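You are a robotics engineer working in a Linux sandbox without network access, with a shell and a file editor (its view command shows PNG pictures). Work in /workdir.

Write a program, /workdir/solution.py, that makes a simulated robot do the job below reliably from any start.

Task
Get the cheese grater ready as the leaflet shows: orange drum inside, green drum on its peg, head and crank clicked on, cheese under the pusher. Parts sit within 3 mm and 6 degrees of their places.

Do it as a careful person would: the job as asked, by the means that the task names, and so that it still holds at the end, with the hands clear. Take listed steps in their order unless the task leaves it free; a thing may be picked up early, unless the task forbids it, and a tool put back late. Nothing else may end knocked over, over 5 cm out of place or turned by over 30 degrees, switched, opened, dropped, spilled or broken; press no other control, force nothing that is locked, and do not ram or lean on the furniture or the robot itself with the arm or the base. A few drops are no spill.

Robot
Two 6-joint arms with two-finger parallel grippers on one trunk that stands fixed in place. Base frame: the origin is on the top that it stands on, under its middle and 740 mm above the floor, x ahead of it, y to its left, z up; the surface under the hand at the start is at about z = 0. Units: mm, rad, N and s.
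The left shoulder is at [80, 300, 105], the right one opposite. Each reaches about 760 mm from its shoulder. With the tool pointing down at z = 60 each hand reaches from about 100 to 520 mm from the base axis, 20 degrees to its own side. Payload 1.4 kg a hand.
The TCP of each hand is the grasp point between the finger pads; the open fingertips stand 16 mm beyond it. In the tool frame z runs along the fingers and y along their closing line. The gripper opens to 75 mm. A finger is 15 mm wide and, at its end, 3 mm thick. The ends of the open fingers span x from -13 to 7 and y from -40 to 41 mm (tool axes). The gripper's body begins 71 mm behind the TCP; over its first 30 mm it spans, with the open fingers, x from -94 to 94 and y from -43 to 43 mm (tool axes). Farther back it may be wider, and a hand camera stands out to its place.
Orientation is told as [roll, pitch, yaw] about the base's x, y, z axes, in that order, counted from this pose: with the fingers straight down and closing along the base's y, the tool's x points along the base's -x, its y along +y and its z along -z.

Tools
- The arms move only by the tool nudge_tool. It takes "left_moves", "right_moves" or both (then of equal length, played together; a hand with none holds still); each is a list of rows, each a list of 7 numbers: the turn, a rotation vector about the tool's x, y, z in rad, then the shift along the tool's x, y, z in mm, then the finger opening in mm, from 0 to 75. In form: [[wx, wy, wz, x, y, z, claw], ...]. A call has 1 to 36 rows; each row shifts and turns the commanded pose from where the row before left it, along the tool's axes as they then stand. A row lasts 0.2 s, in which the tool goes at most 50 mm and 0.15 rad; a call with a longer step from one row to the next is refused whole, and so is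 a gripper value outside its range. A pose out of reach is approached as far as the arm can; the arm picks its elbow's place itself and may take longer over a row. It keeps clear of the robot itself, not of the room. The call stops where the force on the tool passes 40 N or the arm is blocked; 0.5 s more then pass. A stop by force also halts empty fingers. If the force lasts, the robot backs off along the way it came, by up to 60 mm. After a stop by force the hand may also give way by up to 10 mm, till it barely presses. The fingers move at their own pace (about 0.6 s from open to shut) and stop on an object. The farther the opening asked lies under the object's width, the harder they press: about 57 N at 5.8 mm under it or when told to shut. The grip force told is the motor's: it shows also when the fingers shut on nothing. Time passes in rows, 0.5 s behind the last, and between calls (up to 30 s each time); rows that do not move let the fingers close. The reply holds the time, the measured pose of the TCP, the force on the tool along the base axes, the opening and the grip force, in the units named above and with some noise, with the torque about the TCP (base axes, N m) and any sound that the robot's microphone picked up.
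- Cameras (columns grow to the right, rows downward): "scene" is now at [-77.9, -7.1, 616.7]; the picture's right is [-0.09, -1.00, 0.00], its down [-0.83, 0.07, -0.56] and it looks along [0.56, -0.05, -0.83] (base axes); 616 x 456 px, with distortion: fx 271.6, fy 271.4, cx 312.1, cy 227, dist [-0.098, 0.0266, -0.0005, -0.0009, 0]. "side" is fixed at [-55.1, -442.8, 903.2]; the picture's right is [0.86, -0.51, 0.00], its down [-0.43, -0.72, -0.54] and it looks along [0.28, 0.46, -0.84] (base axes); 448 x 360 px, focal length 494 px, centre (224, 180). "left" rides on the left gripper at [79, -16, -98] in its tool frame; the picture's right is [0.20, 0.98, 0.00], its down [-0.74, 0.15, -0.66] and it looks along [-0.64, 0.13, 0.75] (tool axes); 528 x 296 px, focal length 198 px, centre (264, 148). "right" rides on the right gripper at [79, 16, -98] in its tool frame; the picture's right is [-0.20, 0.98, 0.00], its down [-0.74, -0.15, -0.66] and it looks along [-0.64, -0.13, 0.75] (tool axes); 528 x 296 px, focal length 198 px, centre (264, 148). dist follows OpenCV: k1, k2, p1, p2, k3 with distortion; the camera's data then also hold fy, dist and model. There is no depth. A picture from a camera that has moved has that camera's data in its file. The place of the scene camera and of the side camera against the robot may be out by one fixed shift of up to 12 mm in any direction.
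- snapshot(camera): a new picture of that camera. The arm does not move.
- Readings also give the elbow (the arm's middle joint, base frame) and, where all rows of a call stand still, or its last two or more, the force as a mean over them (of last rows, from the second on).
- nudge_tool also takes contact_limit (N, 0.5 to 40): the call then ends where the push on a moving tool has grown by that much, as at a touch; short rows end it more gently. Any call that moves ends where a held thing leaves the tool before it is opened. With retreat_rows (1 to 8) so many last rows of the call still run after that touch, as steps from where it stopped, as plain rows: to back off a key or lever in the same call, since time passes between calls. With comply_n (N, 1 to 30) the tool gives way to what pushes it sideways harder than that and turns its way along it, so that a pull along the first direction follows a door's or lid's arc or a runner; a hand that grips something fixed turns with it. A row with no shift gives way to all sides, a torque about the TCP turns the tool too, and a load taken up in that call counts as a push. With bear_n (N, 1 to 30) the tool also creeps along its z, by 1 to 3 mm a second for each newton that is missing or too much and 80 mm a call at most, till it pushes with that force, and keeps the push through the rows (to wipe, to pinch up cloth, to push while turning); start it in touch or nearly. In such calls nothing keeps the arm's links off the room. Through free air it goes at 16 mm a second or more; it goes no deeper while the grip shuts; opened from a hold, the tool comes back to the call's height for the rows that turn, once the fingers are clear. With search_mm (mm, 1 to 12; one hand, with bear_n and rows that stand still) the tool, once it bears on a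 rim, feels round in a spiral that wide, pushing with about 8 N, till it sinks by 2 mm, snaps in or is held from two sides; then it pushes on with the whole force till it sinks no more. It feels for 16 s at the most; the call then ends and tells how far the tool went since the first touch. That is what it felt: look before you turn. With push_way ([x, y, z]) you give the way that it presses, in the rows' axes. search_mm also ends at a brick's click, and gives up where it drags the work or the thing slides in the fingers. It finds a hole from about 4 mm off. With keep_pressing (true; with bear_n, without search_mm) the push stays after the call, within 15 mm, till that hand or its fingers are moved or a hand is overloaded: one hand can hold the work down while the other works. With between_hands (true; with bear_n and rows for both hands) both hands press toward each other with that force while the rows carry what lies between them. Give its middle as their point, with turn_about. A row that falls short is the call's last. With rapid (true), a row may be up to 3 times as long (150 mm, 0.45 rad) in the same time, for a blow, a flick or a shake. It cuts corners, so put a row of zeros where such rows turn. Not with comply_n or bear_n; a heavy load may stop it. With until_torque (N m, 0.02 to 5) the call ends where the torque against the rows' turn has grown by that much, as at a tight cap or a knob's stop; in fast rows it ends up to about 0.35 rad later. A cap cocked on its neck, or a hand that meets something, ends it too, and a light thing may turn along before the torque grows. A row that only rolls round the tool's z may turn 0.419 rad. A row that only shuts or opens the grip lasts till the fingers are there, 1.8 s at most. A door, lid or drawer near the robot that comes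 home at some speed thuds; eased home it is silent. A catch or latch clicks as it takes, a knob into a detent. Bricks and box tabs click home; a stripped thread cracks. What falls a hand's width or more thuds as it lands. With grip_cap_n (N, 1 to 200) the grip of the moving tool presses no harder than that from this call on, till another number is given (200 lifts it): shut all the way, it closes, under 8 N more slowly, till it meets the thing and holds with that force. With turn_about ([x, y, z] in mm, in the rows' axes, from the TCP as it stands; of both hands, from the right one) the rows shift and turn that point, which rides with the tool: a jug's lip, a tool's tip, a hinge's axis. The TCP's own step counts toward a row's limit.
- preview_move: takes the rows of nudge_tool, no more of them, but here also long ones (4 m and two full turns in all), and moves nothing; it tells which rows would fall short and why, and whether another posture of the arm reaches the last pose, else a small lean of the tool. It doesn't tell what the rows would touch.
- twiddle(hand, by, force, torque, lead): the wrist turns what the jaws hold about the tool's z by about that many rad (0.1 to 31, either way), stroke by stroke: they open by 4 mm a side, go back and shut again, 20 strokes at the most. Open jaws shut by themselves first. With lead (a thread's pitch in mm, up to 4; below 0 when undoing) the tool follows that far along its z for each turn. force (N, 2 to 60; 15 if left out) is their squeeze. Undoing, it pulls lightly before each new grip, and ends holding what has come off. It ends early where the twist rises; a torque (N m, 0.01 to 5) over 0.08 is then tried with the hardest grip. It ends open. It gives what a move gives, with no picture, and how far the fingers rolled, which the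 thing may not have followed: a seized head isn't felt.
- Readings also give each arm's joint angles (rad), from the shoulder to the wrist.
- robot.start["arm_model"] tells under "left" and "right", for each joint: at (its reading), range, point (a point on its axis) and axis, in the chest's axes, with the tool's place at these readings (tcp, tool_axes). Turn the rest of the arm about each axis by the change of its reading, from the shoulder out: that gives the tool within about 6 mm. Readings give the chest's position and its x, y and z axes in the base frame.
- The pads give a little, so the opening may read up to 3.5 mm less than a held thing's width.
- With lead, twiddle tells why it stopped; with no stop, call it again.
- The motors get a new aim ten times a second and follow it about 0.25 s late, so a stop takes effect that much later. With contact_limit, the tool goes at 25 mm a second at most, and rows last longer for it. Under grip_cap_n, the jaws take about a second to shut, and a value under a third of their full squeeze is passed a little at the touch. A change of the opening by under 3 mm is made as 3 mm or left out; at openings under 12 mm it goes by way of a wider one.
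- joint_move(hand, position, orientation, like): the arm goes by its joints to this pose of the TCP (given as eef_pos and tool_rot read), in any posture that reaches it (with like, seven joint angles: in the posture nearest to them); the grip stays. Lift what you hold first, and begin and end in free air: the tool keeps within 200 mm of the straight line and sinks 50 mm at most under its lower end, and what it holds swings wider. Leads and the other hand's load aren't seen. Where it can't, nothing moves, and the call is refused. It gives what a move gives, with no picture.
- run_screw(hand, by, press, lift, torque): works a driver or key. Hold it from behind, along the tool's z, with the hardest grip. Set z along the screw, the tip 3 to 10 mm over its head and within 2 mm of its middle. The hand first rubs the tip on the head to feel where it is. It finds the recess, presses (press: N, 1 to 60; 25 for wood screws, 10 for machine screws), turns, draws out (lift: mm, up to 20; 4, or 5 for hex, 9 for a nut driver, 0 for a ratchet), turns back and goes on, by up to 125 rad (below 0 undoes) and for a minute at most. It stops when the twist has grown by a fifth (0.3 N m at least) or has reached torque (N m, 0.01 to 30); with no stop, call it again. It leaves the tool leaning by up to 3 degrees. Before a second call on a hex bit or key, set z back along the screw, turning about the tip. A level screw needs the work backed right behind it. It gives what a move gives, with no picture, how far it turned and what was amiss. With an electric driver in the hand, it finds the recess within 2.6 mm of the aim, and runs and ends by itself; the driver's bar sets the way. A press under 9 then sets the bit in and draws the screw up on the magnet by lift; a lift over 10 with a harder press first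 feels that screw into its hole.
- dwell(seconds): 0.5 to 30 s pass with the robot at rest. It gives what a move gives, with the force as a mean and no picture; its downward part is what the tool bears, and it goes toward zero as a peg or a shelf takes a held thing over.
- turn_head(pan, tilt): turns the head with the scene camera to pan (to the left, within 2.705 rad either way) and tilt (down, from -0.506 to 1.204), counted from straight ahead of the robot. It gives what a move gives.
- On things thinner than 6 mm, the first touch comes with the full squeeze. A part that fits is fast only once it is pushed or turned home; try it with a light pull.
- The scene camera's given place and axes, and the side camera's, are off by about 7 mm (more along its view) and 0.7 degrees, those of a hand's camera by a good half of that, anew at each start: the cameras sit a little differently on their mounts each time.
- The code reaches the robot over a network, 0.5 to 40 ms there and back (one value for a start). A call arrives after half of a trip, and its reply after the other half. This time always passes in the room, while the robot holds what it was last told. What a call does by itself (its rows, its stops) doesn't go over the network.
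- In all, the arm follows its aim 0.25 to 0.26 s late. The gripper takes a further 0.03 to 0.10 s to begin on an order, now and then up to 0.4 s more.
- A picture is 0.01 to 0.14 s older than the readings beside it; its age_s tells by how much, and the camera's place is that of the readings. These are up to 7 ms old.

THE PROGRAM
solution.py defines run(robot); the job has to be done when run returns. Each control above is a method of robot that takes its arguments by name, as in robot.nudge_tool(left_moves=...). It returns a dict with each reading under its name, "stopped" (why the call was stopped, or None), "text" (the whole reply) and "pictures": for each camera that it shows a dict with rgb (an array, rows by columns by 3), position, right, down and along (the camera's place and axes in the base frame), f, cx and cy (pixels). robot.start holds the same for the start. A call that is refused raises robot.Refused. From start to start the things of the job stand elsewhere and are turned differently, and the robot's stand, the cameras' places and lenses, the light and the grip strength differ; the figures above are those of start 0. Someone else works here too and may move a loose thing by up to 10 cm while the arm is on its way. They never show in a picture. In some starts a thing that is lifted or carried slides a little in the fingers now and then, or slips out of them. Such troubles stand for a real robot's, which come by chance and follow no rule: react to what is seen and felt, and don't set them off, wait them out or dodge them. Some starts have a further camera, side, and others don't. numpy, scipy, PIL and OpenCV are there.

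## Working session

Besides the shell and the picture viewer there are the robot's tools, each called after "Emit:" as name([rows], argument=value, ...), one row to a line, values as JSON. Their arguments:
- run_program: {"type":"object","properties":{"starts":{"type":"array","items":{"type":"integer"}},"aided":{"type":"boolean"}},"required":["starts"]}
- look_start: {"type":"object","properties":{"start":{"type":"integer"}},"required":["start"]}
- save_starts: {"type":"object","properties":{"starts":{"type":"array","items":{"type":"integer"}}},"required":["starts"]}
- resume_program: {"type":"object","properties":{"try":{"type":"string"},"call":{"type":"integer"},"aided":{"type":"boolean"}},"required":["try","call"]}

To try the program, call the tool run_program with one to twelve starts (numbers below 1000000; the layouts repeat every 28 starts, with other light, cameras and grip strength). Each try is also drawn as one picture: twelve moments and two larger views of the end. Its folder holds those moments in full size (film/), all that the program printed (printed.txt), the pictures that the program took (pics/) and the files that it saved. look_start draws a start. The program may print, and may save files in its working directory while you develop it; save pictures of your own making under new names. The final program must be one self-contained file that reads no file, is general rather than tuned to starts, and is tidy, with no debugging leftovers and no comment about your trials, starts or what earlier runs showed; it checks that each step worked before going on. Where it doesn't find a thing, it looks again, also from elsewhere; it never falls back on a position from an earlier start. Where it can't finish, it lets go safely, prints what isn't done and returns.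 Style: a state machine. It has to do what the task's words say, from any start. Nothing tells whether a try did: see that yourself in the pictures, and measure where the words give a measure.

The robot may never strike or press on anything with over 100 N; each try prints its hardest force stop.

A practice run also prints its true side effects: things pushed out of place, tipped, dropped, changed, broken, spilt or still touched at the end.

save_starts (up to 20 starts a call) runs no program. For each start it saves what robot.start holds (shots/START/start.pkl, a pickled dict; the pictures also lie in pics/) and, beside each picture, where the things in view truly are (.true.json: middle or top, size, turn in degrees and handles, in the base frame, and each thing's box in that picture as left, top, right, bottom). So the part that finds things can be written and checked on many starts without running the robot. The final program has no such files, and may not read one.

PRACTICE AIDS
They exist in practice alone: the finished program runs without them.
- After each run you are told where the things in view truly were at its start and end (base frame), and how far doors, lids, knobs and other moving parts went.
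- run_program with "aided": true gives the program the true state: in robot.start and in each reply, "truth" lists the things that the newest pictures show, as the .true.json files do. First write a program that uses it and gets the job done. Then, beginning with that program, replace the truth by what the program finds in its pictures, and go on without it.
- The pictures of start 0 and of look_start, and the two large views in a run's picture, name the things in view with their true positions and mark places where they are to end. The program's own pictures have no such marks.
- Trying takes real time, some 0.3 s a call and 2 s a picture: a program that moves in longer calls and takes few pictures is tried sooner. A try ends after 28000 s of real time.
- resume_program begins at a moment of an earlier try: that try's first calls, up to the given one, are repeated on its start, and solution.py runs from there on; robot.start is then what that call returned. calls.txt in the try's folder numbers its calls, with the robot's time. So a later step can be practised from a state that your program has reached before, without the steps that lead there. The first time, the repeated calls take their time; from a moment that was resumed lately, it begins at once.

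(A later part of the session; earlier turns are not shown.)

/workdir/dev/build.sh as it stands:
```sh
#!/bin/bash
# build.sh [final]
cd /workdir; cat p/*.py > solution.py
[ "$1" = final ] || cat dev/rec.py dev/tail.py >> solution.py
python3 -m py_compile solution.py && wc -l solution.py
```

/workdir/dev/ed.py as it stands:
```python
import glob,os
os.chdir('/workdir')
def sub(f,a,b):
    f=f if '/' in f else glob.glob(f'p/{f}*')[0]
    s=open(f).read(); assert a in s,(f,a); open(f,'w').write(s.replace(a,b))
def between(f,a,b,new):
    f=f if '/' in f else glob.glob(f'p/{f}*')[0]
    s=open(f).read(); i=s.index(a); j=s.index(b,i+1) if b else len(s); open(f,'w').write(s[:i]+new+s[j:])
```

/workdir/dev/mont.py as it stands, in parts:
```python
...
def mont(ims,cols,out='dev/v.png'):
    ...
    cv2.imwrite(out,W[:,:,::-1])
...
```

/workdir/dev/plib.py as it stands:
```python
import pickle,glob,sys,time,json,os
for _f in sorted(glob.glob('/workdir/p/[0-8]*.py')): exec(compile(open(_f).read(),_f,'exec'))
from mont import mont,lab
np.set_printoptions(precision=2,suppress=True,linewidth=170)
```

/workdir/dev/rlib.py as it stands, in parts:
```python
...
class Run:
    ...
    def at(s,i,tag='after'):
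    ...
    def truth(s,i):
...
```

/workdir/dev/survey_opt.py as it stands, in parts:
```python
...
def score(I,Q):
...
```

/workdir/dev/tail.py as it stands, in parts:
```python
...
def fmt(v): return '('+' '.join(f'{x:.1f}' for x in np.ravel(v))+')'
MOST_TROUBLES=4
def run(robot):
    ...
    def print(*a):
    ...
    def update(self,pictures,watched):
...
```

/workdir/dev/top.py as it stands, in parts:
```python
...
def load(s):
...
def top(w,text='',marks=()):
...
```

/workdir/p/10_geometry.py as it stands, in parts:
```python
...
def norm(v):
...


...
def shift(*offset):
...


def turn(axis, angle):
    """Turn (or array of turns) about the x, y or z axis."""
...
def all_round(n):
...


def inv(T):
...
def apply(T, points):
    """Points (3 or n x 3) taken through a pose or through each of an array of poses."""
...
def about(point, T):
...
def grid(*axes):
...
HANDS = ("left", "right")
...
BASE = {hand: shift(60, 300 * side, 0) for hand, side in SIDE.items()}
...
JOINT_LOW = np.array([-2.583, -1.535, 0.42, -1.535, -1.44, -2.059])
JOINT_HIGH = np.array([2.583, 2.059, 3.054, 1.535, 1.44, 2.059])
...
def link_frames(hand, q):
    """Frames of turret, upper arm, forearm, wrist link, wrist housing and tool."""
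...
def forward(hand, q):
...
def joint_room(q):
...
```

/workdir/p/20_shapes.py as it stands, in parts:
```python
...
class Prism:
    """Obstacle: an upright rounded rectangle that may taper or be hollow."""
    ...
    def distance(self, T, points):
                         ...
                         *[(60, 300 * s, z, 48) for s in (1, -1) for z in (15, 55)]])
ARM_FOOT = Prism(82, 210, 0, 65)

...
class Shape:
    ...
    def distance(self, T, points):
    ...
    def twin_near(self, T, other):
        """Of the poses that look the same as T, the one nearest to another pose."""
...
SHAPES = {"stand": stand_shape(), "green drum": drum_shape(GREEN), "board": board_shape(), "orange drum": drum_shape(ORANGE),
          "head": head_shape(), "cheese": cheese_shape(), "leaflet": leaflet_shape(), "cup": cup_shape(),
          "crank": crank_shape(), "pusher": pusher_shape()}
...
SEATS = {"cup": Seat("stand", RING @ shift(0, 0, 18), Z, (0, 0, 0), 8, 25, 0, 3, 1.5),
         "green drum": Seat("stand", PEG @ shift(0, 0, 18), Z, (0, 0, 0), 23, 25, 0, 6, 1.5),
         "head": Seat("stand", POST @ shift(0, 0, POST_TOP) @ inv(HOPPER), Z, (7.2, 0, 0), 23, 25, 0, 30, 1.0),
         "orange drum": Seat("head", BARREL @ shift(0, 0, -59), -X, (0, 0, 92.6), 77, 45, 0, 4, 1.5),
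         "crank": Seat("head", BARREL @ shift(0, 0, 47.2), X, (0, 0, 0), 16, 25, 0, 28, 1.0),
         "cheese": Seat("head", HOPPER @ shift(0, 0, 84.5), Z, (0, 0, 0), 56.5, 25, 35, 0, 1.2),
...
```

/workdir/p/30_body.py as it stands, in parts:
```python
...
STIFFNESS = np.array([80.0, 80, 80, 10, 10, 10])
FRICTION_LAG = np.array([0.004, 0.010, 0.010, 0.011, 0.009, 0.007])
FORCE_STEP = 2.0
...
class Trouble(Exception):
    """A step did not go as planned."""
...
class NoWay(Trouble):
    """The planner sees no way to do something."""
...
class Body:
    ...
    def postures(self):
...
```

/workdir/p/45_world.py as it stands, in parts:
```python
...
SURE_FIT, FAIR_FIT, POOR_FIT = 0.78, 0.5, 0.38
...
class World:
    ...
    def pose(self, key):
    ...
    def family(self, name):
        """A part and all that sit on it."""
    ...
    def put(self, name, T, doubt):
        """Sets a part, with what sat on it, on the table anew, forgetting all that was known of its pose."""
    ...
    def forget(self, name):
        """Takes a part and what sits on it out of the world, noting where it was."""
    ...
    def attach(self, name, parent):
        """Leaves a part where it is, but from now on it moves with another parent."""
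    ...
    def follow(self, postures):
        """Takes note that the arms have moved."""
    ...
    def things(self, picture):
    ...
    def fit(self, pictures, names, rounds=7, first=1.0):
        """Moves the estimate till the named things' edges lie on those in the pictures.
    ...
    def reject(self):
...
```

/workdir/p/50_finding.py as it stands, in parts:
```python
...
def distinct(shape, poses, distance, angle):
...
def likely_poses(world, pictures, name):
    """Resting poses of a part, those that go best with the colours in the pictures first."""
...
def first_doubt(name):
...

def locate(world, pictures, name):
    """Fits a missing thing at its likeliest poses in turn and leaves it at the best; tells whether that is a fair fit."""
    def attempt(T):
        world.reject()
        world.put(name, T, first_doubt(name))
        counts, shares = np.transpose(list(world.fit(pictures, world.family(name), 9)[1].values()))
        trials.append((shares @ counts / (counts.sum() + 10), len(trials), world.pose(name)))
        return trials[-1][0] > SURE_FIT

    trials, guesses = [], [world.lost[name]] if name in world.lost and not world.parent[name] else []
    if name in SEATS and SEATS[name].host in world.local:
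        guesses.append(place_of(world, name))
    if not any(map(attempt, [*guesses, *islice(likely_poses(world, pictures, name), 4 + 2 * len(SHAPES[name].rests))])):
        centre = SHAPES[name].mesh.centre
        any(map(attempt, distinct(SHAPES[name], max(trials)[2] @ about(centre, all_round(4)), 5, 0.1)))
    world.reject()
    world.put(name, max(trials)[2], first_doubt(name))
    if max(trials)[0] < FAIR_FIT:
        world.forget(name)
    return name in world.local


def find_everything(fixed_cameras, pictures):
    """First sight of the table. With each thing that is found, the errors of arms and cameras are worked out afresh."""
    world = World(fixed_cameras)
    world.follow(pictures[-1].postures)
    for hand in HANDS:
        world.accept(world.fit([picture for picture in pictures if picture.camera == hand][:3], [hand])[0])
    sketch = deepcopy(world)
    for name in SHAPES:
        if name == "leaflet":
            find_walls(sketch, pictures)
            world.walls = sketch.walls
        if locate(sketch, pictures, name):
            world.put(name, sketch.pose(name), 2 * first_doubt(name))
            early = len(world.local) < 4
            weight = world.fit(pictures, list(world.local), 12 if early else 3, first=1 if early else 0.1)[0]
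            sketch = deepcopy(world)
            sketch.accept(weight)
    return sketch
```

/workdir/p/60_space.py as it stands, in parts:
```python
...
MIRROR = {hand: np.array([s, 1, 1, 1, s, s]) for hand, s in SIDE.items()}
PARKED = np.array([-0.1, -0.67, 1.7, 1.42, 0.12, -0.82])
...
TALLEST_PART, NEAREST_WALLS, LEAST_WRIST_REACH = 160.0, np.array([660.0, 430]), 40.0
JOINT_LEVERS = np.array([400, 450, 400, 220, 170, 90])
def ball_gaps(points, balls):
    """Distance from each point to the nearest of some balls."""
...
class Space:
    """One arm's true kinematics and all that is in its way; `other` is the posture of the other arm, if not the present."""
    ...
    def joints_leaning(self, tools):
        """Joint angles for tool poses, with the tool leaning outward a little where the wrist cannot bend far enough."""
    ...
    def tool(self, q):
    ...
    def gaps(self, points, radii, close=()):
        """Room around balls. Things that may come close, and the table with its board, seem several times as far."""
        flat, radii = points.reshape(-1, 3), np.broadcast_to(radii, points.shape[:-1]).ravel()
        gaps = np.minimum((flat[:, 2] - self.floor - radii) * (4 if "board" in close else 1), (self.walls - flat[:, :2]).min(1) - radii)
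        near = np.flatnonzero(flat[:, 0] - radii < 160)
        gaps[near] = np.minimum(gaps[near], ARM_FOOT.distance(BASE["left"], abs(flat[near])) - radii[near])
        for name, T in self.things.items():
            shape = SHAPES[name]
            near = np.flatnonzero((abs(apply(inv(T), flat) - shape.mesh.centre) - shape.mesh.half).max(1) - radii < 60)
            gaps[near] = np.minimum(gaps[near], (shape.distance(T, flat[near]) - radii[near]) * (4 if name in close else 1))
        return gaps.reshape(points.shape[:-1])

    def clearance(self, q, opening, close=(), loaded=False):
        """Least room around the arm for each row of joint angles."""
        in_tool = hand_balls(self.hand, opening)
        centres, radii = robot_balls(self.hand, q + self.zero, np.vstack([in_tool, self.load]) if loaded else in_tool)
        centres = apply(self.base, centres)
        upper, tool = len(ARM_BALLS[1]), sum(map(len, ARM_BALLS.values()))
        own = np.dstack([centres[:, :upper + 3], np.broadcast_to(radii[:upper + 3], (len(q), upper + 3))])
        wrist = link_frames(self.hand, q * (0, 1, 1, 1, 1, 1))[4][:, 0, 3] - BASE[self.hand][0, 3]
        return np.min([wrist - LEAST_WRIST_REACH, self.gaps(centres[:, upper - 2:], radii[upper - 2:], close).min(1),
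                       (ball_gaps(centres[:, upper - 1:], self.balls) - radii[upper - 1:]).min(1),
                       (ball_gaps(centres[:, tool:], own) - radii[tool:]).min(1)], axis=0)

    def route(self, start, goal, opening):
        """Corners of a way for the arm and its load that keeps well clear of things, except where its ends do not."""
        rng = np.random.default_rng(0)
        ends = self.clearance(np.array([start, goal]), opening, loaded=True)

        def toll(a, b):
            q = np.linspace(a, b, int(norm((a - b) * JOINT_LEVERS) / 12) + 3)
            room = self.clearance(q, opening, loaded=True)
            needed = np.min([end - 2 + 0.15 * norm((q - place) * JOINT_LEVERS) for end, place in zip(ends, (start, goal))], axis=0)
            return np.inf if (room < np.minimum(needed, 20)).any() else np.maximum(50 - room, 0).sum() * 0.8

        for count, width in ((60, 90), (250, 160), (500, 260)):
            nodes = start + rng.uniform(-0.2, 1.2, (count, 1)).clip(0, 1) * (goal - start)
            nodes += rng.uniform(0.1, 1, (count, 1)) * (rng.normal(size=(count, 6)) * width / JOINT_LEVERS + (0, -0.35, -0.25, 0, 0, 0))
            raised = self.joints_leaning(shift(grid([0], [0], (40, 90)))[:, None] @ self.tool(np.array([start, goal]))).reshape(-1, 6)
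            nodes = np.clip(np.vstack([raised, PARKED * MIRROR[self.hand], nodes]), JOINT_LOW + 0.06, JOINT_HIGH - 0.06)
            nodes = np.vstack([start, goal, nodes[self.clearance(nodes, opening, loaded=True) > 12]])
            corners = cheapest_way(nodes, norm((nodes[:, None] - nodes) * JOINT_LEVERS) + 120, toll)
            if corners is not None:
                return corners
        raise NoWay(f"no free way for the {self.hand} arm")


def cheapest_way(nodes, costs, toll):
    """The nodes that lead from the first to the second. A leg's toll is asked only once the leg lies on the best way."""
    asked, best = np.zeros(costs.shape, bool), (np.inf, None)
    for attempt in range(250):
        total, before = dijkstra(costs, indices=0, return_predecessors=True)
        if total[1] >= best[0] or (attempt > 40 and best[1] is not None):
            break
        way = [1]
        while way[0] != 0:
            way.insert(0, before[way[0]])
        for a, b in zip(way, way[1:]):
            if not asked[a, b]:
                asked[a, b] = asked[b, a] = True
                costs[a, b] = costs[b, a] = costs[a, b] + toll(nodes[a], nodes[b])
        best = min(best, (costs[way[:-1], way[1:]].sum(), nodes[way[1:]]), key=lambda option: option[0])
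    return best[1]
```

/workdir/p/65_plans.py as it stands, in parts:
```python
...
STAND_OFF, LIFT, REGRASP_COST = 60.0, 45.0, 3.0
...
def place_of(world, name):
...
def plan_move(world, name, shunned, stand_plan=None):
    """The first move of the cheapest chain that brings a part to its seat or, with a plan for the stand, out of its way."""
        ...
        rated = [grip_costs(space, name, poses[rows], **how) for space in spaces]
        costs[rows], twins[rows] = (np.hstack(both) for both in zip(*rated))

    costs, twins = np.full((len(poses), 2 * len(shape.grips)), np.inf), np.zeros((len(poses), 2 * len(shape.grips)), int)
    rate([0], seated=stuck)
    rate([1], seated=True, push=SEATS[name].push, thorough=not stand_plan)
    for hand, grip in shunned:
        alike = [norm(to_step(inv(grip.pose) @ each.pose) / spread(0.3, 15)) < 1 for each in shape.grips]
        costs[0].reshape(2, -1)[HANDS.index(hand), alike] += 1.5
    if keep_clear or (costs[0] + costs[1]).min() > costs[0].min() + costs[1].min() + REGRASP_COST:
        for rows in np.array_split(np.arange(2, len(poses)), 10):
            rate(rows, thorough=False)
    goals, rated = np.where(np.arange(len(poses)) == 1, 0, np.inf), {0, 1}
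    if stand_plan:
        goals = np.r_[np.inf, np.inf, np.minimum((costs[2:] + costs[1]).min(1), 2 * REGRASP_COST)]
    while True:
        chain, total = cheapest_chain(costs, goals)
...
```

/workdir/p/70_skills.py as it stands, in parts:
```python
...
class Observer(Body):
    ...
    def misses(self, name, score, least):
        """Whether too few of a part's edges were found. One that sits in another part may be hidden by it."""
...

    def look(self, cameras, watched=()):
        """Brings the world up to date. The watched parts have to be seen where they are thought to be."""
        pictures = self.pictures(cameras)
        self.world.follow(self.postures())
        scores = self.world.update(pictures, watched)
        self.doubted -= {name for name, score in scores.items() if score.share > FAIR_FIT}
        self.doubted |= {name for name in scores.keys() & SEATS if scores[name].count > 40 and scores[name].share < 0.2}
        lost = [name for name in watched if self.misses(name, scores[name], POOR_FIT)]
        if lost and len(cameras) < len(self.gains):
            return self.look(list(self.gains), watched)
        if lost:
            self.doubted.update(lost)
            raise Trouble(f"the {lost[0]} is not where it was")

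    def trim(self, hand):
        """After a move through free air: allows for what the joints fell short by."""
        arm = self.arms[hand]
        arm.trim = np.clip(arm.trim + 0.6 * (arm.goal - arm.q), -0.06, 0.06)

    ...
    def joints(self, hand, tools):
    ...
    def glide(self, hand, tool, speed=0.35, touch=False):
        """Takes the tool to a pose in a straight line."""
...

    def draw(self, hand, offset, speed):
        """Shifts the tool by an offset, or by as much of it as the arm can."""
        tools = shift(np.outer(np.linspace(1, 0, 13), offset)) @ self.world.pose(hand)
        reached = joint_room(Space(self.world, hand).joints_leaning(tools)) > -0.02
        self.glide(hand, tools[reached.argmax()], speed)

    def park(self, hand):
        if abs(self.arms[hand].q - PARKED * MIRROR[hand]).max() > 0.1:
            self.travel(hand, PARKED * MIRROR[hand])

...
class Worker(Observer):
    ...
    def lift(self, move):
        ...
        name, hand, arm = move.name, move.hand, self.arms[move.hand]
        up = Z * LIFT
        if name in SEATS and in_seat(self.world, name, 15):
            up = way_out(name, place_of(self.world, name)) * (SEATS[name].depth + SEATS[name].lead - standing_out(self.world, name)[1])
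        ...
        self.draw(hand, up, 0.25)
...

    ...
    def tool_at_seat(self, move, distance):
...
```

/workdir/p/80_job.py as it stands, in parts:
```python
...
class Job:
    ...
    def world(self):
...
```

View /workdir/dev/v.png

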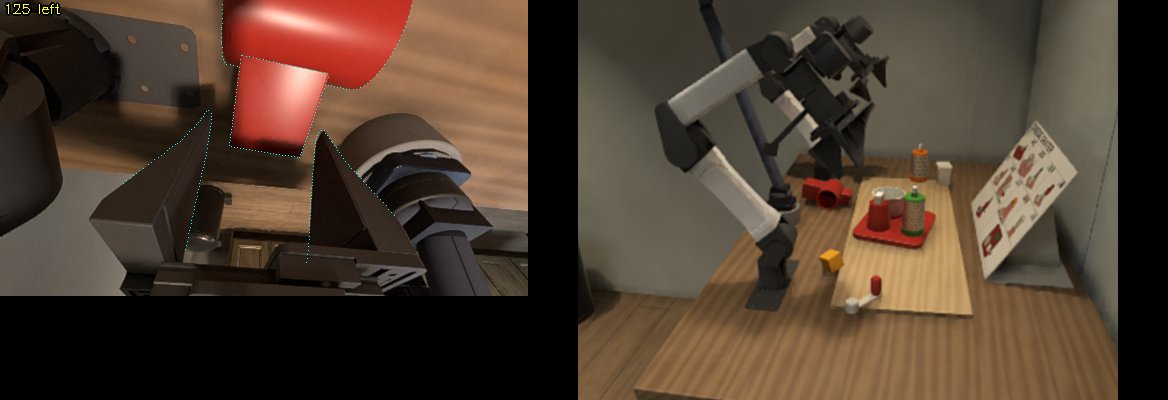

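```bash
cd /workdir/dev; cat > t.py <<'E'
from rlib import *
R=Run(22,5); w,P=R.at(266); sp=Space(w,'left'); q0=w.postures['left'].q
w0,_=R.at(253); mv=plan_move(w0,'orange drum',[])
class K(Worker):
    def __init__(s): s.world=w
k=K(); q1=k.joints('left',k.tool_at_seat(mv,77+45)); print(q0,q1,sp.clearance(np.array([q0,q1]),57,loaded=True),sp.clearance(np.array([q0,q1]),57))
print(sp.clearance(np.linspace(q0,q1,20),57,loaded=True))
for q in (q0,q1):
  T=sp.tool(q); print(T[:3,3],{n:round(SHAPES[n].distance(X_,apply(T,sp.load[:,:3])).min()) for n,X_ in sp.things.items()})
  r=sp.joints_leaning(shift(grid([0],[0],(20,40,90)))@T); print(r,joint_room(r),sp.clearance(r,57,loaded=True))
from top import top
mont([top(w)],1,'v.png')
E
python3 t.py
```

```text
[-1.38  0.66  1.17  0.79  0.68  0.58] [-0.31 -0.08  1.82  1.26 -0.81 -1.36] [18.52 15.  ] [18.52 46.29]
[ 18.52   8.13 -13.51 -18.87 -25.76 -35.09 -41.62 -35.94 -25.59 -26.17 -18.96 -16.72  -3.25  -2.62  -3.49   1.91   4.84   7.76  11.02  15.  ]
[ 249.69 -174.82   93.44] {'stand': 55, 'green drum': 80, 'board': 46, 'head': 68, 'cheese': 145, 'leaflet': 173, 'cup': 139, 'crank': 55, 'pusher': 397}
[[-1.38  0.66  1.09  0.87  0.68  0.58]
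 [-1.38  0.67  0.99  0.96  0.68  0.58]
 [-1.38  0.76  0.63  1.23  0.68  0.58]] [0.66 0.57 0.21] [  5.17 -10.04 -23.66]
[294.63 132.65 164.08] {'stand': 63, 'green drum': 89, 'board': 119, 'head': 17, 'cheese': 402, 'leaflet': 215, 'cup': 41, 'crank': 283, 'pusher': 132}
[[-0.31 -0.07  1.73  1.34 -0.81 -1.36]
 [-0.31 -0.06  1.63  1.42 -0.81 -1.36]
 [-0.31 -0.17  1.55  1.41 -0.81 -1.36]] [0.19 0.11 0.12] [14.94 15.96 39.18]
```

```bash
cd /workdir/dev; cat > e7.py <<'E'
from ed import *
sub('60','''        near = np.flatnonzero(flat[:, 0] - radii < 160)
        gaps[near] = np.minimum(gaps[near], ARM_FOOT.distance(BASE["left"], abs(flat[near])) - radii[near])
''','')
sub('20','ARM_FOOT = Prism(82, 210, 0, 65)','ARM_FOOT = Prism(88, 218, 0, 65)')
between('60','        wrist = link_frames','def cheapest_way','''        wrist = link_frames(self.hand, q * (0, 1, 1, 1, 1, 1))[4][:, 0, 3] - BASE[self.hand][0, 3]
        as_read = apply(forward(self.hand, q), in_tool[..., :3])
        as_read[..., 1] = abs(as_read[..., 1])
        return np.min([wrist - LEAST_WRIST_REACH, self.gaps(centres[:, upper - 2:], radii[upper - 2:], close).min(1),
                       (ball_gaps(centres[:, upper - 1:], self.balls) - radii[upper - 1:]).min(1),
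                       (ball_gaps(centres[:, tool:], own) - radii[tool:]).min(1),
                       (ARM_FOOT.distance(BASE["left"], as_read).T - in_tool[..., 3]).min(1)], axis=0)

    def route(self, start, goal, opening):
        """Corners of a way for the arm and its load that keeps well clear of things, except where its ends do not."""
        rng, ends = np.random.default_rng(0), np.array([start, goal])
        room_at_ends = self.clearance(ends, opening, loaded=True)

        def toll(a, b):
            q = np.linspace(a, b, int(joint_distance(a, b) / 12) + 3)
            room = self.clearance(q, opening, loaded=True)
            needed = (room_at_ends - 2 + margin / 150 * joint_distance(q[:, None], ends)).min(1)
            return np.inf if (room < np.minimum(needed, margin)).any() else np.maximum(50 - room, 0).sum() * 0.8

        def scatter(count, width):
            nodes = start + rng.uniform(-0.2, 1.2, (count, 1)).clip(0, 1) * (goal - start)
            nodes += rng.uniform(0.1, 1, (count, 1)) * rng.normal((0, -0.35, -0.25, 0, 0, 0), width / JOINT_LEVERS, (count, 6))
            return np.clip(nodes, JOINT_LOW + 0.06, JOINT_HIGH - 0.06)

        raised = self.joints_leaning(np.vstack([shift(0, 0, up) @ self.tool(ends) @ shift(0, 0, -back)
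                                                for up, back in ((40, 0), (90, 0), (0, 50))]))
        usual = np.vstack([np.clip(raised, JOINT_LOW + 0.04, JOINT_HIGH - 0.04), PARKED * MIRROR[self.hand], scatter(60, 90)])
        for margin, hard in ((20, False), (20, True), (10, True)):
            nodes = explore(ends, scatter(700, 300), toll) if hard else usual[self.clearance(usual, opening, loaded=True) > 12]
            corners = cheapest_way(np.vstack([ends, *nodes]), toll)
            if corners is not None:
                return corners
        raise NoWay(f"no free way for the {self.hand} arm")


def joint_distance(a, b):
    return norm((a - b) * JOINT_LEVERS)


def explore(ends, targets, toll):
    """Grows trees of free ways from both ends toward the targets; returns the nodes of the first two ways that meet."""
    def nearest(tree, q):
        return tree[joint_distance(np.array([way[-1] for way in tree]), q).argmin()]

    trees = [[[end]] for end in ends]
    for target in targets:
        trees.reverse()
        way = nearest(trees[0], target)
        node = way[-1] + (target - way[-1]) * 130 / max(130, joint_distance(target, way[-1]))
        if toll(way[-1], node) < np.inf:
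            trees[0].append(way + [node])
            other = nearest(trees[1], node)
            if toll(node, other[-1]) < np.inf:
                return [*way[1:], node, *other[1:]]
    return []


''')
sub('60','def cheapest_way(nodes, costs, toll):','def cheapest_way(nodes, toll):')
sub('60','''    asked, best = np.zeros(costs.shape''','''    costs = joint_distance(nodes[:, None], nodes) + 120
    asked, best = np.zeros(costs.shape''')
sub('65','alike] += 1.5','alike] += 3')
between('50','def locate(','def find_everything','''def try_poses(world, pictures, name, guesses):
    """Fits a thing at each guess till one is sure; returns the share of its edges found at the best, and that pose."""
    trials = []
    for T in guesses:
        world.put(name, T, first_doubt(name))
        counts, shares = np.transpose(list(world.fit(pictures, world.family(name), 9)[1].values()))
        trials.append((shares @ counts / (counts.sum() + 10), world.pose(name)))
        world.reject()
        if trials[-1][0] > SURE_FIT:
            break
    return max(trials, key=lambda trial: trial[0])


def locate(world, pictures, name):
    """Searches the pictures for a missing thing and sets it where it fits best, if it fits fairly anywhere."""
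    guesses = [world.lost[name]] if name in world.lost else []
    if name in SEATS and SEATS[name].host in world.local:
        guesses.append(place_of(world, name))
    guesses += islice(likely_poses(world, pictures, name), 4 + 2 * len(SHAPES[name].rests))
    share, T = try_poses(world, pictures, name, guesses)
    if share < SURE_FIT:
        turned = distinct(SHAPES[name], T @ about(SHAPES[name].mesh.centre, all_round(4)), 5, 0.1)
        share, T = max((share, T), try_poses(world, pictures, name, turned), key=lambda trial: trial[0])
    world.put(name, T, first_doubt(name))
    if share < FAIR_FIT:
        world.forget(name)
    return name in world.local


def locate_in_hand(world, pictures, name):
    """Searches the pictures for a held part that has slid down or swivelled between the fingers."""
    hand = world.parent[name]
    tool, T = world.pose(hand), world.pose(name)
    down = tool[:3, 1] * tool[2, 1] - Z
    guesses = [shift(down * drop) @ tool @ turn("y", angle) @ inv(tool) @ T for angle in (0, 0.3, -0.3) for drop in range(0, 41, 10)]
    share, T = try_poses(deepcopy(world), pictures, name, guesses)
    if share > FAIR_FIT:
        world.put(name, T, first_doubt(name))
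        world.attach(name, hand)


''')
between('70','    def look(self','    def trim','''    def look(self, cameras, watched=()):
        """Brings the world up to date. The watched parts have to be seen where they are thought to be."""
        for again in (False, True):
            pictures = self.pictures(self.gains if again else cameras)
            self.world.follow(self.postures())
            for name in watched:
                if again and self.world.parent[name] in HANDS:
                    locate_in_hand(self.world, pictures, name)
            scores = self.world.update(pictures, watched)
            self.doubted -= {name for name, score in scores.items() if score.share > FAIR_FIT}
            self.doubted |= {name for name in scores.keys() & SEATS if scores[name].count > 40 and scores[name].share < 0.2}
            lost = [name for name in watched if self.misses(name, scores[name], POOR_FIT)]
            if not lost:
                return
        self.doubted.update(lost)
        raise Trouble(f"the {lost[0]} is not where it was")

''')
E
python3 e7.py; cat > t.py <<'E'
from rlib import *
R=Run(22,5); w,P=R.at(266); sp=Space(w,'left'); q0=w.postures['left'].q; q1=np.array([-0.31,-0.08,1.82,1.26,-0.81,-1.36])
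t=time.time(); c=sp.route(q0,q1,57); print(c,time.time()-t)
R=Run(22,17); w,P=R.at(181,'before'); t=time.time(); locate_in_hand(w,P,'orange drum'); print(w.update(P,['orange drum'])['orange drum'],apply(w.pose('orange drum'),SHAPES['orange drum'].mesh.centre)-R.truth(181)['orange drum']['centre'],time.time()-t)
# trims
for s in (0,9,5,17):
    T=pickle.load(open(f'../runs/022_start{s}/trims.pkl','rb'))
    for h in HANDS:
        D=[t for t in T if t[1]==h]; way=np.array([t[5] for t in D]); y=np.array([t[6]-t[4]-t[8]/STIFFNESS for t in D])*1000
        tr=np.array([t[2]=='travel' for t in D]); r=np.array([t[3]-t[4] for t in D])*1000
        print(s,h,len(D),'lag',np.array([np.polyfit(way[:,j],y[:,j],1)[0] for j in range(6)]).round(),'rms travel',r[tr].std(0).round(),'glide',r[~tr].std(0).round(1))
E
OMP_NUM_THREADS=1 python3 t.py
```

```text
[[-1.69  0.49  1.07  1.44  0.52 -0.72]
 [-1.54  0.28  0.68  1.26  0.84  0.09]
 [-0.6   0.01  1.22  0.46  0.18 -0.55]
 [-0.31 -0.08  1.82  1.26 -0.81 -1.36]] 2.878359794616699
Score(count=np.float64(320.0), share=np.float64(0.7215036656306341)) [0.03 3.91 3.13] 1.1348598003387451
0 left 70 lag [ 5. 11.  8. 12.  9.  6.] rms travel [5. 5. 6. 5. 5. 4.] glide [2.3 5.6 6.8 6.  2.5 3.5]
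0 right 63 lag [ 6.  9. 10. 11.  8.  8.] rms travel [6. 5. 4. 7. 4. 7.] glide [2.  4.3 5.8 5.8 2.9 5.2]
9 left 41 lag [ 4.  9.  9. 10. 11.  5.] rms travel [ 9.  7.  9. 10.  7. 10.] glide [2.6 5.3 4.5 4.8 3.6 3.8]
9 right 55 lag [ 3.  8.  8. 11.  9.  7.] rms travel [6. 5. 8. 6. 5. 5.] glide [2.2 6.9 6.7 6.2 4.  3.4]
5 left 47 lag [ 2. 11.  8.  9.  8.  4.] rms travel [19. 14. 14. 11. 16. 15.] glide [ 3.2 12.  30.8 26.   3.9  7.6]
5 right 65 lag [ 3. 11.  8.  9.  8.  6.] rms travel [10.  8. 11.  8.  7.  9.] glide [3.2 6.8 5.4 6.4 5.  4. ]
17 left 55 lag [ 5.  8.  9. 11. 10.  7.] rms travel [4. 6. 9. 6. 4. 4.] glide [ 4.1  6.4 10.3 10.   4.7  4.8]
17 right 37 lag [ 3.  7.  9. 10.  8.  5.] rms travel [4. 7. 6. 8. 4. 5.] glide [1.7 3.8 5.5 3.6 3.7 3.4]
```

```bash
cd /workdir/dev; cat > t.py <<'E'
from rlib import *
T=pickle.load(open(f'../runs/022_start5/trims.pkl','rb'))
for t in T:
    if t[1]=='left' and (t[2]=='travel' or abs(t[3]-t[4]).max()>.02): print(t[0],t[2][0],((t[3]-t[4])*1000).round().astype(int),t[4].round(1))
E
OMP_NUM_THREADS=1 python3 t.py
```

```text
2 t [ 1  3 -1 -3 -1  4] [-0.1 -0.7  1.7  1.4  0.1 -0.8]
4 t [ 2  3 -4 14 -2  6] [ 0.1  0.3  1.3  1.4 -0.6  1.9]
6 t [-8  2 -6  1  4  9] [-1.  -0.3  1.7  1.4 -0.2  0.9]
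8 t [  0   6   0 -16  -1   9] [-1.2 -0.3  1.7  1.4  0.6 -1.9]
10 t [ 6 -5 -4  5 -5 -1] [-0.4 -0.2  1.   1.3 -0.1 -1.6]
12 t [  0  20 -30  14  -5  -2] [-0.4  0.3  0.8  1.1 -0.5 -1.9]
14 t [  9  -1   8 -14  -8  -1] [-0.4 -0.7  2.   1.4  0.7 -1.9]
16 t [-24  -5   5  -1  13  23] [-0.1 -0.7  1.7  1.4  0.1 -0.8]
79 t [-4 11 -9  1 -3  4] [-0.3  0.2  1.6  1.1 -0.2 -0.1]
90 t [-4  5 -6  4  2  3] [-0.7  0.1  1.7  1.  -0.1  0.1]
133 t [14  1 26 -6 -6 -2] [-0.1 -0.7  1.7  1.4  0.1 -0.8]
144 t [ 0  0  0 -4 -5  2] [-0.3 -0.1  2.4 -0.2 -1.2  1.1]
170 t [ 11   2   6  -5 -10 -12] [-0.1 -0.7  1.7  1.4  0.1 -0.8]
181 t [ 4 -3 -2 -3  0 -9] [-1.5 -0.3  2.   0.8  0.7  0.6]
230 t [-15   5   4  -3  10  17] [-0.1 -0.7  1.7  1.4  0.1 -0.8]
255 t [  1  14 -21   3  -3   2] [-1.5  0.6  1.2  0.9  0.7  0.7]
268 g [   0   18 -132  114    0    0] [-1.4  0.7  1.1  0.9  0.7  0.6]
269 t [  9  67 -46  42 -22  50] [-1.4  0.7  1.1  0.9  0.7  0.6]
271 g [ -3  -3  25 -15   0 -27] [-1.4  0.7  1.1  0.8  0.7  0.7]
277 g [ -3 -33  27 -19   1 -14] [-1.4  0.7  1.1  1.   0.7  0.8]
280 t [-88  24   7  -5  77  51] [-0.  -0.7  1.7  1.4  0.  -0.9]
300 t [ 11  12   9 -10 -11 -20] [-1.4 -0.3  2.3  1.3  0.7  1.4]
316 g [  6 -30 -13   5   7  -4] [-1.3 -0.3  2.1  1.4  0.6  1.3]
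317 t [-16   4  -7   7   7  11] [-0.1 -0.7  1.7  1.4  0.1 -0.8]
318 t [  4   3   3 -17  -4  -2] [ 0.1  0.3  1.3  1.4 -0.6  1.9]
320 t [ 3  4  4 -4  2 -4] [-1.  -0.3  1.7  1.4 -0.2  0.9]
322 t [-2  5  9  3  5  4] [-1.2 -0.3  1.7  1.4  0.6 -1.9]
324 t [ -5 -14  13  -2   6   6] [-0.4 -0.2  1.   1.3 -0.1 -1.7]
326 t [-3 -1  8 -2 -1  0] [-0.4  0.3  0.8  1.1 -0.5 -1.9]
328 t [ 6 -1  4  2 -1  1] [-0.4 -0.7  2.   1.4  0.7 -1.9]
330 t [ -8  -9   2 -12   4   2] [-0.1 -0.7  1.7  1.4  0.1 -0.8]
```

```bash
cd /workdir/dev; cat > e8.py <<'E'
from ed import *
between('70','    def draw(self','    def park','''    def draw(self, hand, offset, speed):
        """Shifts the tool by an offset, or by as much of it as is free and within reach."""
        space, tools = Space(self.world, hand), shift(np.outer(np.linspace(0, 1, 13), offset)) @ self.world.pose(hand)
        q = space.joints_leaning(tools)
        room = space.clearance(q, self.arms[hand].width)
        free = (joint_room(q) > -0.02) & (room > min(0, room[0]) - 3)
        self.glide(hand, tools[np.cumprod(free[1:]).sum()], speed)

''')
sub('70','        up = Z * LIFT\n','        up = Z * max(0, LIFT + move.source[2, 3] - SHAPES[name].twin_near(self.world.pose(name), move.source)[2, 3])\n')
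sub('30','[0.004, 0.010, 0.010, 0.011, 0.009, 0.007]','[0.004, 0.0095, 0.009, 0.0105, 0.009, 0.006]')
sub('dev/tail.py','MOST_TROUBLES=4','MOST_TROUBLES=6')
E
python3 e8.py; ./build.sh; OMP_NUM_THREADS=1 python3 fake.py 20 9 5 2
```

```text
2115 solution.py
20 14s [185, 1780] sta~R1 cupL0 greR0 heaL6 ora~L6 oraL3 craR3 cheR4 pusL0 The grater is ready.
9 11s [187, 1837] sta~R4 cupL0 greR0 heaL1 oraL2 craR4 cheR3 pus~L15 pusL3 The grater is ready.
5 23s [217, 2152] hea~R0 sta~R1 cupL0 greR0 heaR1 ora~R9 ora~L5 oraL1 cra~R9 craR7 cheR4 pusL1 The grater is ready.
2 22s [242, 2365] hea~R1 cup~L0 sta~R2 cupL0 greR0 heaR1 ora~R6 oraL1 craR3 cheR3 pus~R10 pus~R4 pusR0 The grater is ready.
```

Emit:
run_program(starts=[8,9,5,20,17,2], aided=true)

```text
start 8: the program ran to its end; ended at 965 s after 539 calls; force stops 0; side effects: none; picture: runs/023_start8/film.png
truly, at the start (base frame, mm): grater stand middle [223.0, -158.0, 66.0], turned 91.0 degrees; catch cup middle [353.0, 28.0, 41.0], turned -92.0 degrees; coarse drum middle [270.0, 176.0, 73.0], turned 160.0 degrees; fine drum middle [334.0, -338.0, 73.0], turned -102.0 degrees; cheddar cube middle [289.0, -538.0, 25.0], turned -140.0 degrees; food pusher middle [244.0, 67.0, 44.0], turned -79.0 degrees; grater head middle [537.0, 148.0, 43.0], turned 116.0 degrees; grater crank middle [228.0, -343.0, 35.0], turned -65.0 degrees; cheese grater leaflet middle [547.0, -178.0, 133.0], turned -91.0 degrees; short beech board middle [277.0, -159.0, 6.0], turned -92.0 degrees
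truly, at the end (base frame, mm): grater stand middle [295.0, 5.0, 66.0], turned -102.0 degrees; catch cup middle [271.0, 60.0, 59.0], turned -102.0 degrees; coarse drum middle [254.0, -23.0, 156.0], turned -96.0 degrees; fine drum middle [340.0, -39.0, 91.0], turned -57.0 degrees; cheddar cube middle [253.0, -33.0, 201.0], turned -13.0 degrees; food pusher middle [253.0, -33.0, 251.0], turned -102.0 degrees; grater head middle [254.0, -22.0, 169.0], turned -102.0 degrees; grater crank middle [241.0, -89.0, 123.0], turned 32.0 degrees; short beech board middle [276.0, -160.0, 6.0], turned -92.0 degrees; cheese grater leaflet middle [547.0, -178.0, 133.0], turned -91.0 degrees
fit: stopped in row 35 (right hand): the arm was blocked; the commanded pose is now the measured one
The grater is ready.
calls 540 clock 965 cpu 96

start 9: the program ran to its end; ended at 966 s after 597 calls; force stops 0; side effects: none; picture: runs/023_start9/film.png
truly, at the start (base frame, mm): grater stand middle [204.0, -89.0, 64.0], turned -4.0 degrees; catch cup middle [401.0, 147.0, 41.0], turned -90.0 degrees; coarse drum middle [324.0, 402.0, 28.0], turned 171.0 degrees; fine drum middle [373.0, -205.0, 73.0], turned -26.0 degrees; cheddar cube middle [413.0, -322.0, 30.0], turned 63.0 degrees; food pusher middle [145.0, 270.0, 21.0], turned -153.0 degrees; grater head middle [271.0, 154.0, 83.0], turned -90.0 degrees; grater crank middle [257.0, -363.0, 35.0], turned -118.0 degrees; short beech board middle [331.0, -43.0, 6.0], turned -90.0 degrees; cheese grater leaflet middle [589.0, 21.0, 133.0], turned -92.0 degrees
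truly, at the end (base frame, mm): grater stand middle [323.0, -30.0, 66.0], turned -103.0 degrees; catch cup middle [299.0, 24.0, 59.0], turned -154.0 degrees; coarse drum middle [283.0, -56.0, 155.0], turned -12.0 degrees; fine drum middle [367.0, -76.0, 91.0], turned -7.0 degrees; cheddar cube middle [284.0, -65.0, 200.0], turned 168.0 degrees; food pusher middle [285.0, -62.0, 250.0], turned 77.0 degrees; grater head middle [283.0, -55.0, 168.0], turned -102.0 degrees; grater crank middle [267.0, -124.0, 124.0], turned -179.0 degrees; short beech board middle [331.0, -44.0, 6.0], turned -90.0 degrees
take: the cheese is not where it was
The grater is ready.
calls 598 clock 966 cpu 100

start 5: the program ran to its end; ended at 768 s after 523 calls; force stops 0; side effects: none; picture: runs/023_start5/film.png
truly, at the start (base frame, mm): grater stand middle [206.0, -83.0, 64.0], turned 0.0 degrees; catch cup middle [383.0, 127.0, 41.0], turned -89.0 degrees; coarse drum middle [199.0, 221.0, 73.0], turned -74.0 degrees; fine drum middle [351.0, -219.0, 73.0], turned 89.0 degrees; cheddar cube middle [254.0, -398.0, 30.0], turned 25.0 degrees; food pusher middle [343.0, 272.0, 44.0], turned 32.0 degrees; grater head middle [277.0, 80.0, 83.0], turned -86.0 degrees; grater crank middle [192.0, -257.0, 35.0], turned -9.0 degrees; short beech board middle [317.0, -64.0, 6.0], turned -89.0 degrees; cheese grater leaflet middle [602.0, -88.0, 133.0], turned -87.0 degrees
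truly, at the end (base frame, mm): grater stand middle [299.0, -26.0, 66.0], turned -103.0 degrees; catch cup middle [275.0, 28.0, 59.0], turned -98.0 degrees; coarse drum middle [256.0, -52.0, 155.0], turned 168.0 degrees; fine drum middle [341.0, -72.0, 91.0], turned 123.0 degrees; cheddar cube middle [256.0, -57.0, 200.0], turned 168.0 degrees; food pusher middle [256.0, -58.0, 250.0], turned -102.0 degrees; grater head middle [257.0, -51.0, 168.0], turned -102.0 degrees; grater crank middle [242.0, -119.0, 123.0], turned 37.0 degrees; short beech board middle [317.0, -64.0, 6.0], turned -89.0 degrees
The grater is ready.
calls 524 clock 768 cpu 92

start 20: the program ran to its end; ended at 800 s after 520 calls; force stops 0; side effects: none; picture: runs/023_start20/film.png
truly, at the start (base frame, mm): grater stand middle [217.0, -74.0, 64.0], turned -99.0 degrees; catch cup middle [398.0, 181.0, 41.0], turned 78.0 degrees; coarse drum middle [369.0, 339.0, 73.0], turned -149.0 degrees; fine drum middle [407.0, -177.0, 73.0], turned 161.0 degrees; cheddar cube middle [176.0, -233.0, 25.0], turned -44.0 degrees; food pusher middle [446.0, 322.0, 44.0], turned 98.0 degrees; grater head middle [102.0, 128.0, 34.0], turned 87.0 degrees; grater crank middle [262.0, -365.0, 35.0], turned 50.0 degrees; short beech board middle [330.0, -18.0, 6.0], turned -89.0 degrees; cheese grater leaflet middle [616.0, -29.0, 133.0], turned -92.0 degrees
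truly, at the end (base frame, mm): grater stand middle [310.0, -27.0, 66.0], turned -103.0 degrees; catch cup middle [287.0, 27.0, 59.0], turned 89.0 degrees; coarse drum middle [268.0, -54.0, 155.0], turned 167.0 degrees; fine drum middle [352.0, -73.0, 91.0], turned 176.0 degrees; cheddar cube middle [265.0, -62.0, 200.0], turned -22.0 degrees; food pusher middle [268.0, -60.0, 250.0], turned 77.0 degrees; grater head middle [268.0, -52.0, 168.0], turned -103.0 degrees; grater crank middle [252.0, -120.0, 123.0], turned 32.0 degrees; short beech board middle [330.0, -18.0, 6.0], turned -89.0 degrees
take: the cup is not where it was
The grater is ready.
calls 521 clock 800 cpu 87

start 17: the program ran to its end; ended at 607 s after 425 calls; force stops 0; side effects: none; picture: runs/023_start17/film.png
truly, at the start (base frame, mm): grater stand middle [315.0, -25.0, 66.0], turned -90.0 degrees; catch cup middle [399.0, 151.0, 41.0], turned -45.0 degrees; coarse drum middle [228.0, 295.0, 73.0], turned 103.0 degrees; fine drum middle [396.0, -187.0, 73.0], turned 6.0 degrees; cheddar cube middle [434.0, -300.0, 30.0], turned 165.0 degrees; food pusher middle [139.0, 144.0, 24.0], turned 42.0 degrees; grater head middle [275.0, 172.0, 83.0], turned -90.0 degrees; grater crank middle [252.0, -297.0, 35.0], turned 12.0 degrees; cheese grater leaflet middle [612.0, 99.0, 133.0], turned -89.0 degrees; short beech board middle [335.0, -25.0, 6.0], turned -90.0 degrees
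truly, at the end (base frame, mm): grater stand middle [316.0, -25.0, 66.0], turned -90.0 degrees; catch cup middle [281.0, 23.0, 59.0], turned -110.0 degrees; coarse drum middle [281.0, -60.0, 155.0], turned 1.0 degrees; fine drum middle [370.0, -59.0, 91.0], turned 35.0 degrees; cheddar cube middle [280.0, -66.0, 200.0], turned -89.0 degrees; food pusher middle [283.0, -67.0, 250.0], turned 92.0 degrees; grater head middle [281.0, -59.0, 168.0], turned -89.0 degrees; grater crank middle [283.0, -129.0, 123.0], turned 55.0 degrees; short beech board middle [336.0, -25.0, 6.0], turned -90.0 degrees
The grater is ready.
calls 426 clock 607 cpu 73

start 2: the program ran to its end; ended at 766 s after 514 calls; force stops 0; side effects: none; picture: runs/023_start2/film.png
truly, at the start (base frame, mm): grater stand middle [264.0, -143.0, 66.0], turned 115.0 degrees; catch cup middle [398.0, 42.0, 41.0], turned -93.0 degrees; coarse drum middle [209.0, 187.0, 73.0], turned 77.0 degrees; fine drum middle [404.0, -335.0, 73.0], turned 35.0 degrees; cheddar cube middle [335.0, -485.0, 30.0], turned 85.0 degrees; food pusher middle [135.0, 46.0, 21.0], turned -83.0 degrees; grater head middle [294.0, 78.0, 83.0], turned -58.0 degrees; grater crank middle [239.0, -331.0, 35.0], turned 90.0 degrees; short beech board middle [319.0, -145.0, 6.0], turned -93.0 degrees; cheese grater leaflet middle [596.0, -154.0, 133.0], turned -90.0 degrees
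truly, at the end (base frame, mm): grater stand middle [310.0, -23.0, 66.0], turned -103.0 degrees; catch cup middle [287.0, 32.0, 59.0], turned -116.0 degrees; coarse drum middle [268.0, -49.0, 155.0], turned -13.0 degrees; fine drum middle [354.0, -69.0, 91.0], turned 81.0 degrees; cheddar cube middle [268.0, -59.0, 200.0], turned -29.0 degrees; food pusher middle [269.0, -57.0, 250.0], turned 77.0 degrees; grater head middle [269.0, -48.0, 168.0], turned -103.0 degrees; grater crank middle [252.0, -116.0, 123.0], turned 142.0 degrees; short beech board middle [319.0, -144.0, 6.0], turned -93.0 degrees
The grater is ready.
calls 515 clock 766 cpu 94
```

```bash
cd /workdir; cp solution.py dev/sol_023.py; cp -r p dev/p_023; cat > dev/ends.sh <<'E'
#!/bin/bash
# ends.sh RUN : true end offsets, line-ups and pushes per start
for d in /workdir/runs/$(printf %03d $1)_start*; do echo -n "${d##*start}: "; grep END $d/trace.txt | sed -E 's/  END (...)[a-z ]* aside.*ang ([0-9.]+) TRUE(\([^)]*\)).*/\1\3\2/' | cut -c1-30 | tr '\n' ' '; echo " lineups $(grep -c 'line up' $d/trace.txt)"; done
E
chmod +x dev/ends.sh; dev/ends.sh 23; grep -B12 -A8 "was blocked" runs/023_start8/trace.txt | sed 's/ LOW.*//' | cut -c1-200 | head -24; grep -h ROBOT runs/023*/trace.txt | grep -v snap | cut -c1-200
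```

```text
17: cup(0.4 -0.3 0.0)0.4 gre(0.9 1.2 0.5)0.5 hea(0.3 -1.1 0.1)1.9 ora(-0.0 0.5 -1.7)0.7 cra(0.8 0.2 -2.1)0.9 che(-1.1 0.2 0.0)0.5 pus(1.9 -0.8 0.0)2.4  lineups 7
2: cup(0.6 -0.0 0.0)0.7 gre(0.2 0.2 0.5)0.2 hea(0.8 -0.9 0.1)1.3 ora(-0.7 0.5 -1.7)0.2 cra(-1.2 0.4 -2.1)1.2 che(0.6 -4.0 0.0)1.0 pus(1.6 -2.0 0.0)1.1  lineups 7
20: cup(0.6 -1.0 0.0)0.1 gre(-1.8 0.2 0.5)0.2 hea(-0.2 -0.9 0.1)0.5 ora(0.3 -0.5 -1.7)0.3 cra(-0.2 0.4 -2.1)0.9 che(-1.4 -3.0 0.0)0.5 pus(1.6 -1.0 0.0)3.0  lineups 8
5: cup(-0.4 -1.0 0.0)0.5 gre(-1.8 0.2 0.5)0.4 hea(-0.2 -0.9 0.1)1.0 ora(-0.7 0.5 -1.7)0.2 cra(-0.4 0.7 -2.1)0.8 che(0.5 1.0 0.0)0.3 pus(0.5 0.0 0.0)2.4  lineups 7
8: cup(0.6 0.4 0.0)0.3 gre(0.4 1.5 0.5)0.4 hea(0.4 -2.2 1.1)1.7 ora(0.3 0.5 -1.7)0.2 cra(1.6 1.7 -3.1)3.2 che(0.5 -4.0 0.0)0.8 pus(0.5 -4.0 0.0)1.8  lineups 7
9: cup(-0.4 -1.0 0.0)0.2 gre(0.2 0.2 0.5)0.8 hea(1.8 -0.9 0.1)1.0 ora(0.3 0.5 -1.7)1.6 cra(-1.4 -0.3 -1.1)0.4 che(2.5 -3.0 0.0)0.3 pus(3.5 0.0 0.0)1.3  lineups 9
    push 10.9
      ft right [1.3, -0.9, 11.1] [-0.16, 0.03, 0.0] want (0.0 -0.1 9.4)
      ft right [0.9, 0.5, 10.4] [-0.05, -0.03, -0.03] want (0.0 -0.1 9.4)
  [239] head 0.82/466 aside(1.4 0.4 -0.0) out 5.2 ang 0.5 TRUE(-0.6 -0.2 6.1) err(0.9 0.7 -0.3) dyaw 0.0 tilt 0.6/1
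  [239] stand 0.79/132 err(-1.5 1.5 0.6) dyaw 0.5 tilt 0.4/0
    push 10.9
      ft right [-1.2, -1.4, 12.8] [-0.42, 0.13, -0.07] want (0.0 -0.1 9.4)
      ft right [1.2, 0.3, 9.7] [-0.12, 0.06, 0.05] want (0.0 -0.1 9.4)
  [243] head 0.82/464 aside(1.2 0.2 -0.0) out 4.9 ang 0.2 TRUE(-0.6 -0.2 5.1) err(0.6 0.6 0.3) dyaw -0.5 tilt 0.5/1
  [243] stand 0.78/132 err(-1.5 1.5 0.6) dyaw 0.5 tilt 0.4/0
    push 17.8
      ft right [-0.3, -0.5, 17.2] [-0.23, 0.11, -0.09] want (0.0 -0.1 16.3)
!!   [245] ROBOT stopped in row 35 (right hand): the arm was blocked; the commanded pose is now the measured one ['heard: snap']
      ft right [-1.8, 0.0, 1.0] [0.23, 0.05, 0.04] want (0.0 -0.1 16.3)
!! fit: stopped in row 35 (right hand): the arm was blocked; the commanded pose is now the measured one
RECOVER [245] t=445 cpu=54
  [248] claw right 49 -> 48.5 force 0.1
  [249] claw right 67 -> 66.7 force 0.1
SURVEY [250] t=453 cpu=54
  [282] cheese 0.89/200 err(0.5 -0.7 -1.1) dyaw -1.9 tilt 17.1/18
  [282] head 0.82/1503 aside(-0.3 0.1 0.0) out -0.0 ang 0.4 TRUE(0.4 -0.2 0.1) err(-2.0 0.8 0.9) dyaw 0.6 tilt 0.5/0
  [282] orange drum 0.72/828 err(-3.2 2.3 1.5) dyaw 0.0 tilt 0.5/0
  [282] crank 0.78/418 err(-1.0 0.2 1.3) dyaw -0.3 tilt 1.2/0
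!!   [545] ROBOT None ["left hand out of reach, approached as far as the arm can: row 4 (row 4: the arm would meet the robot's body; short by 4.0 mm and 0.0 rad)"]
```

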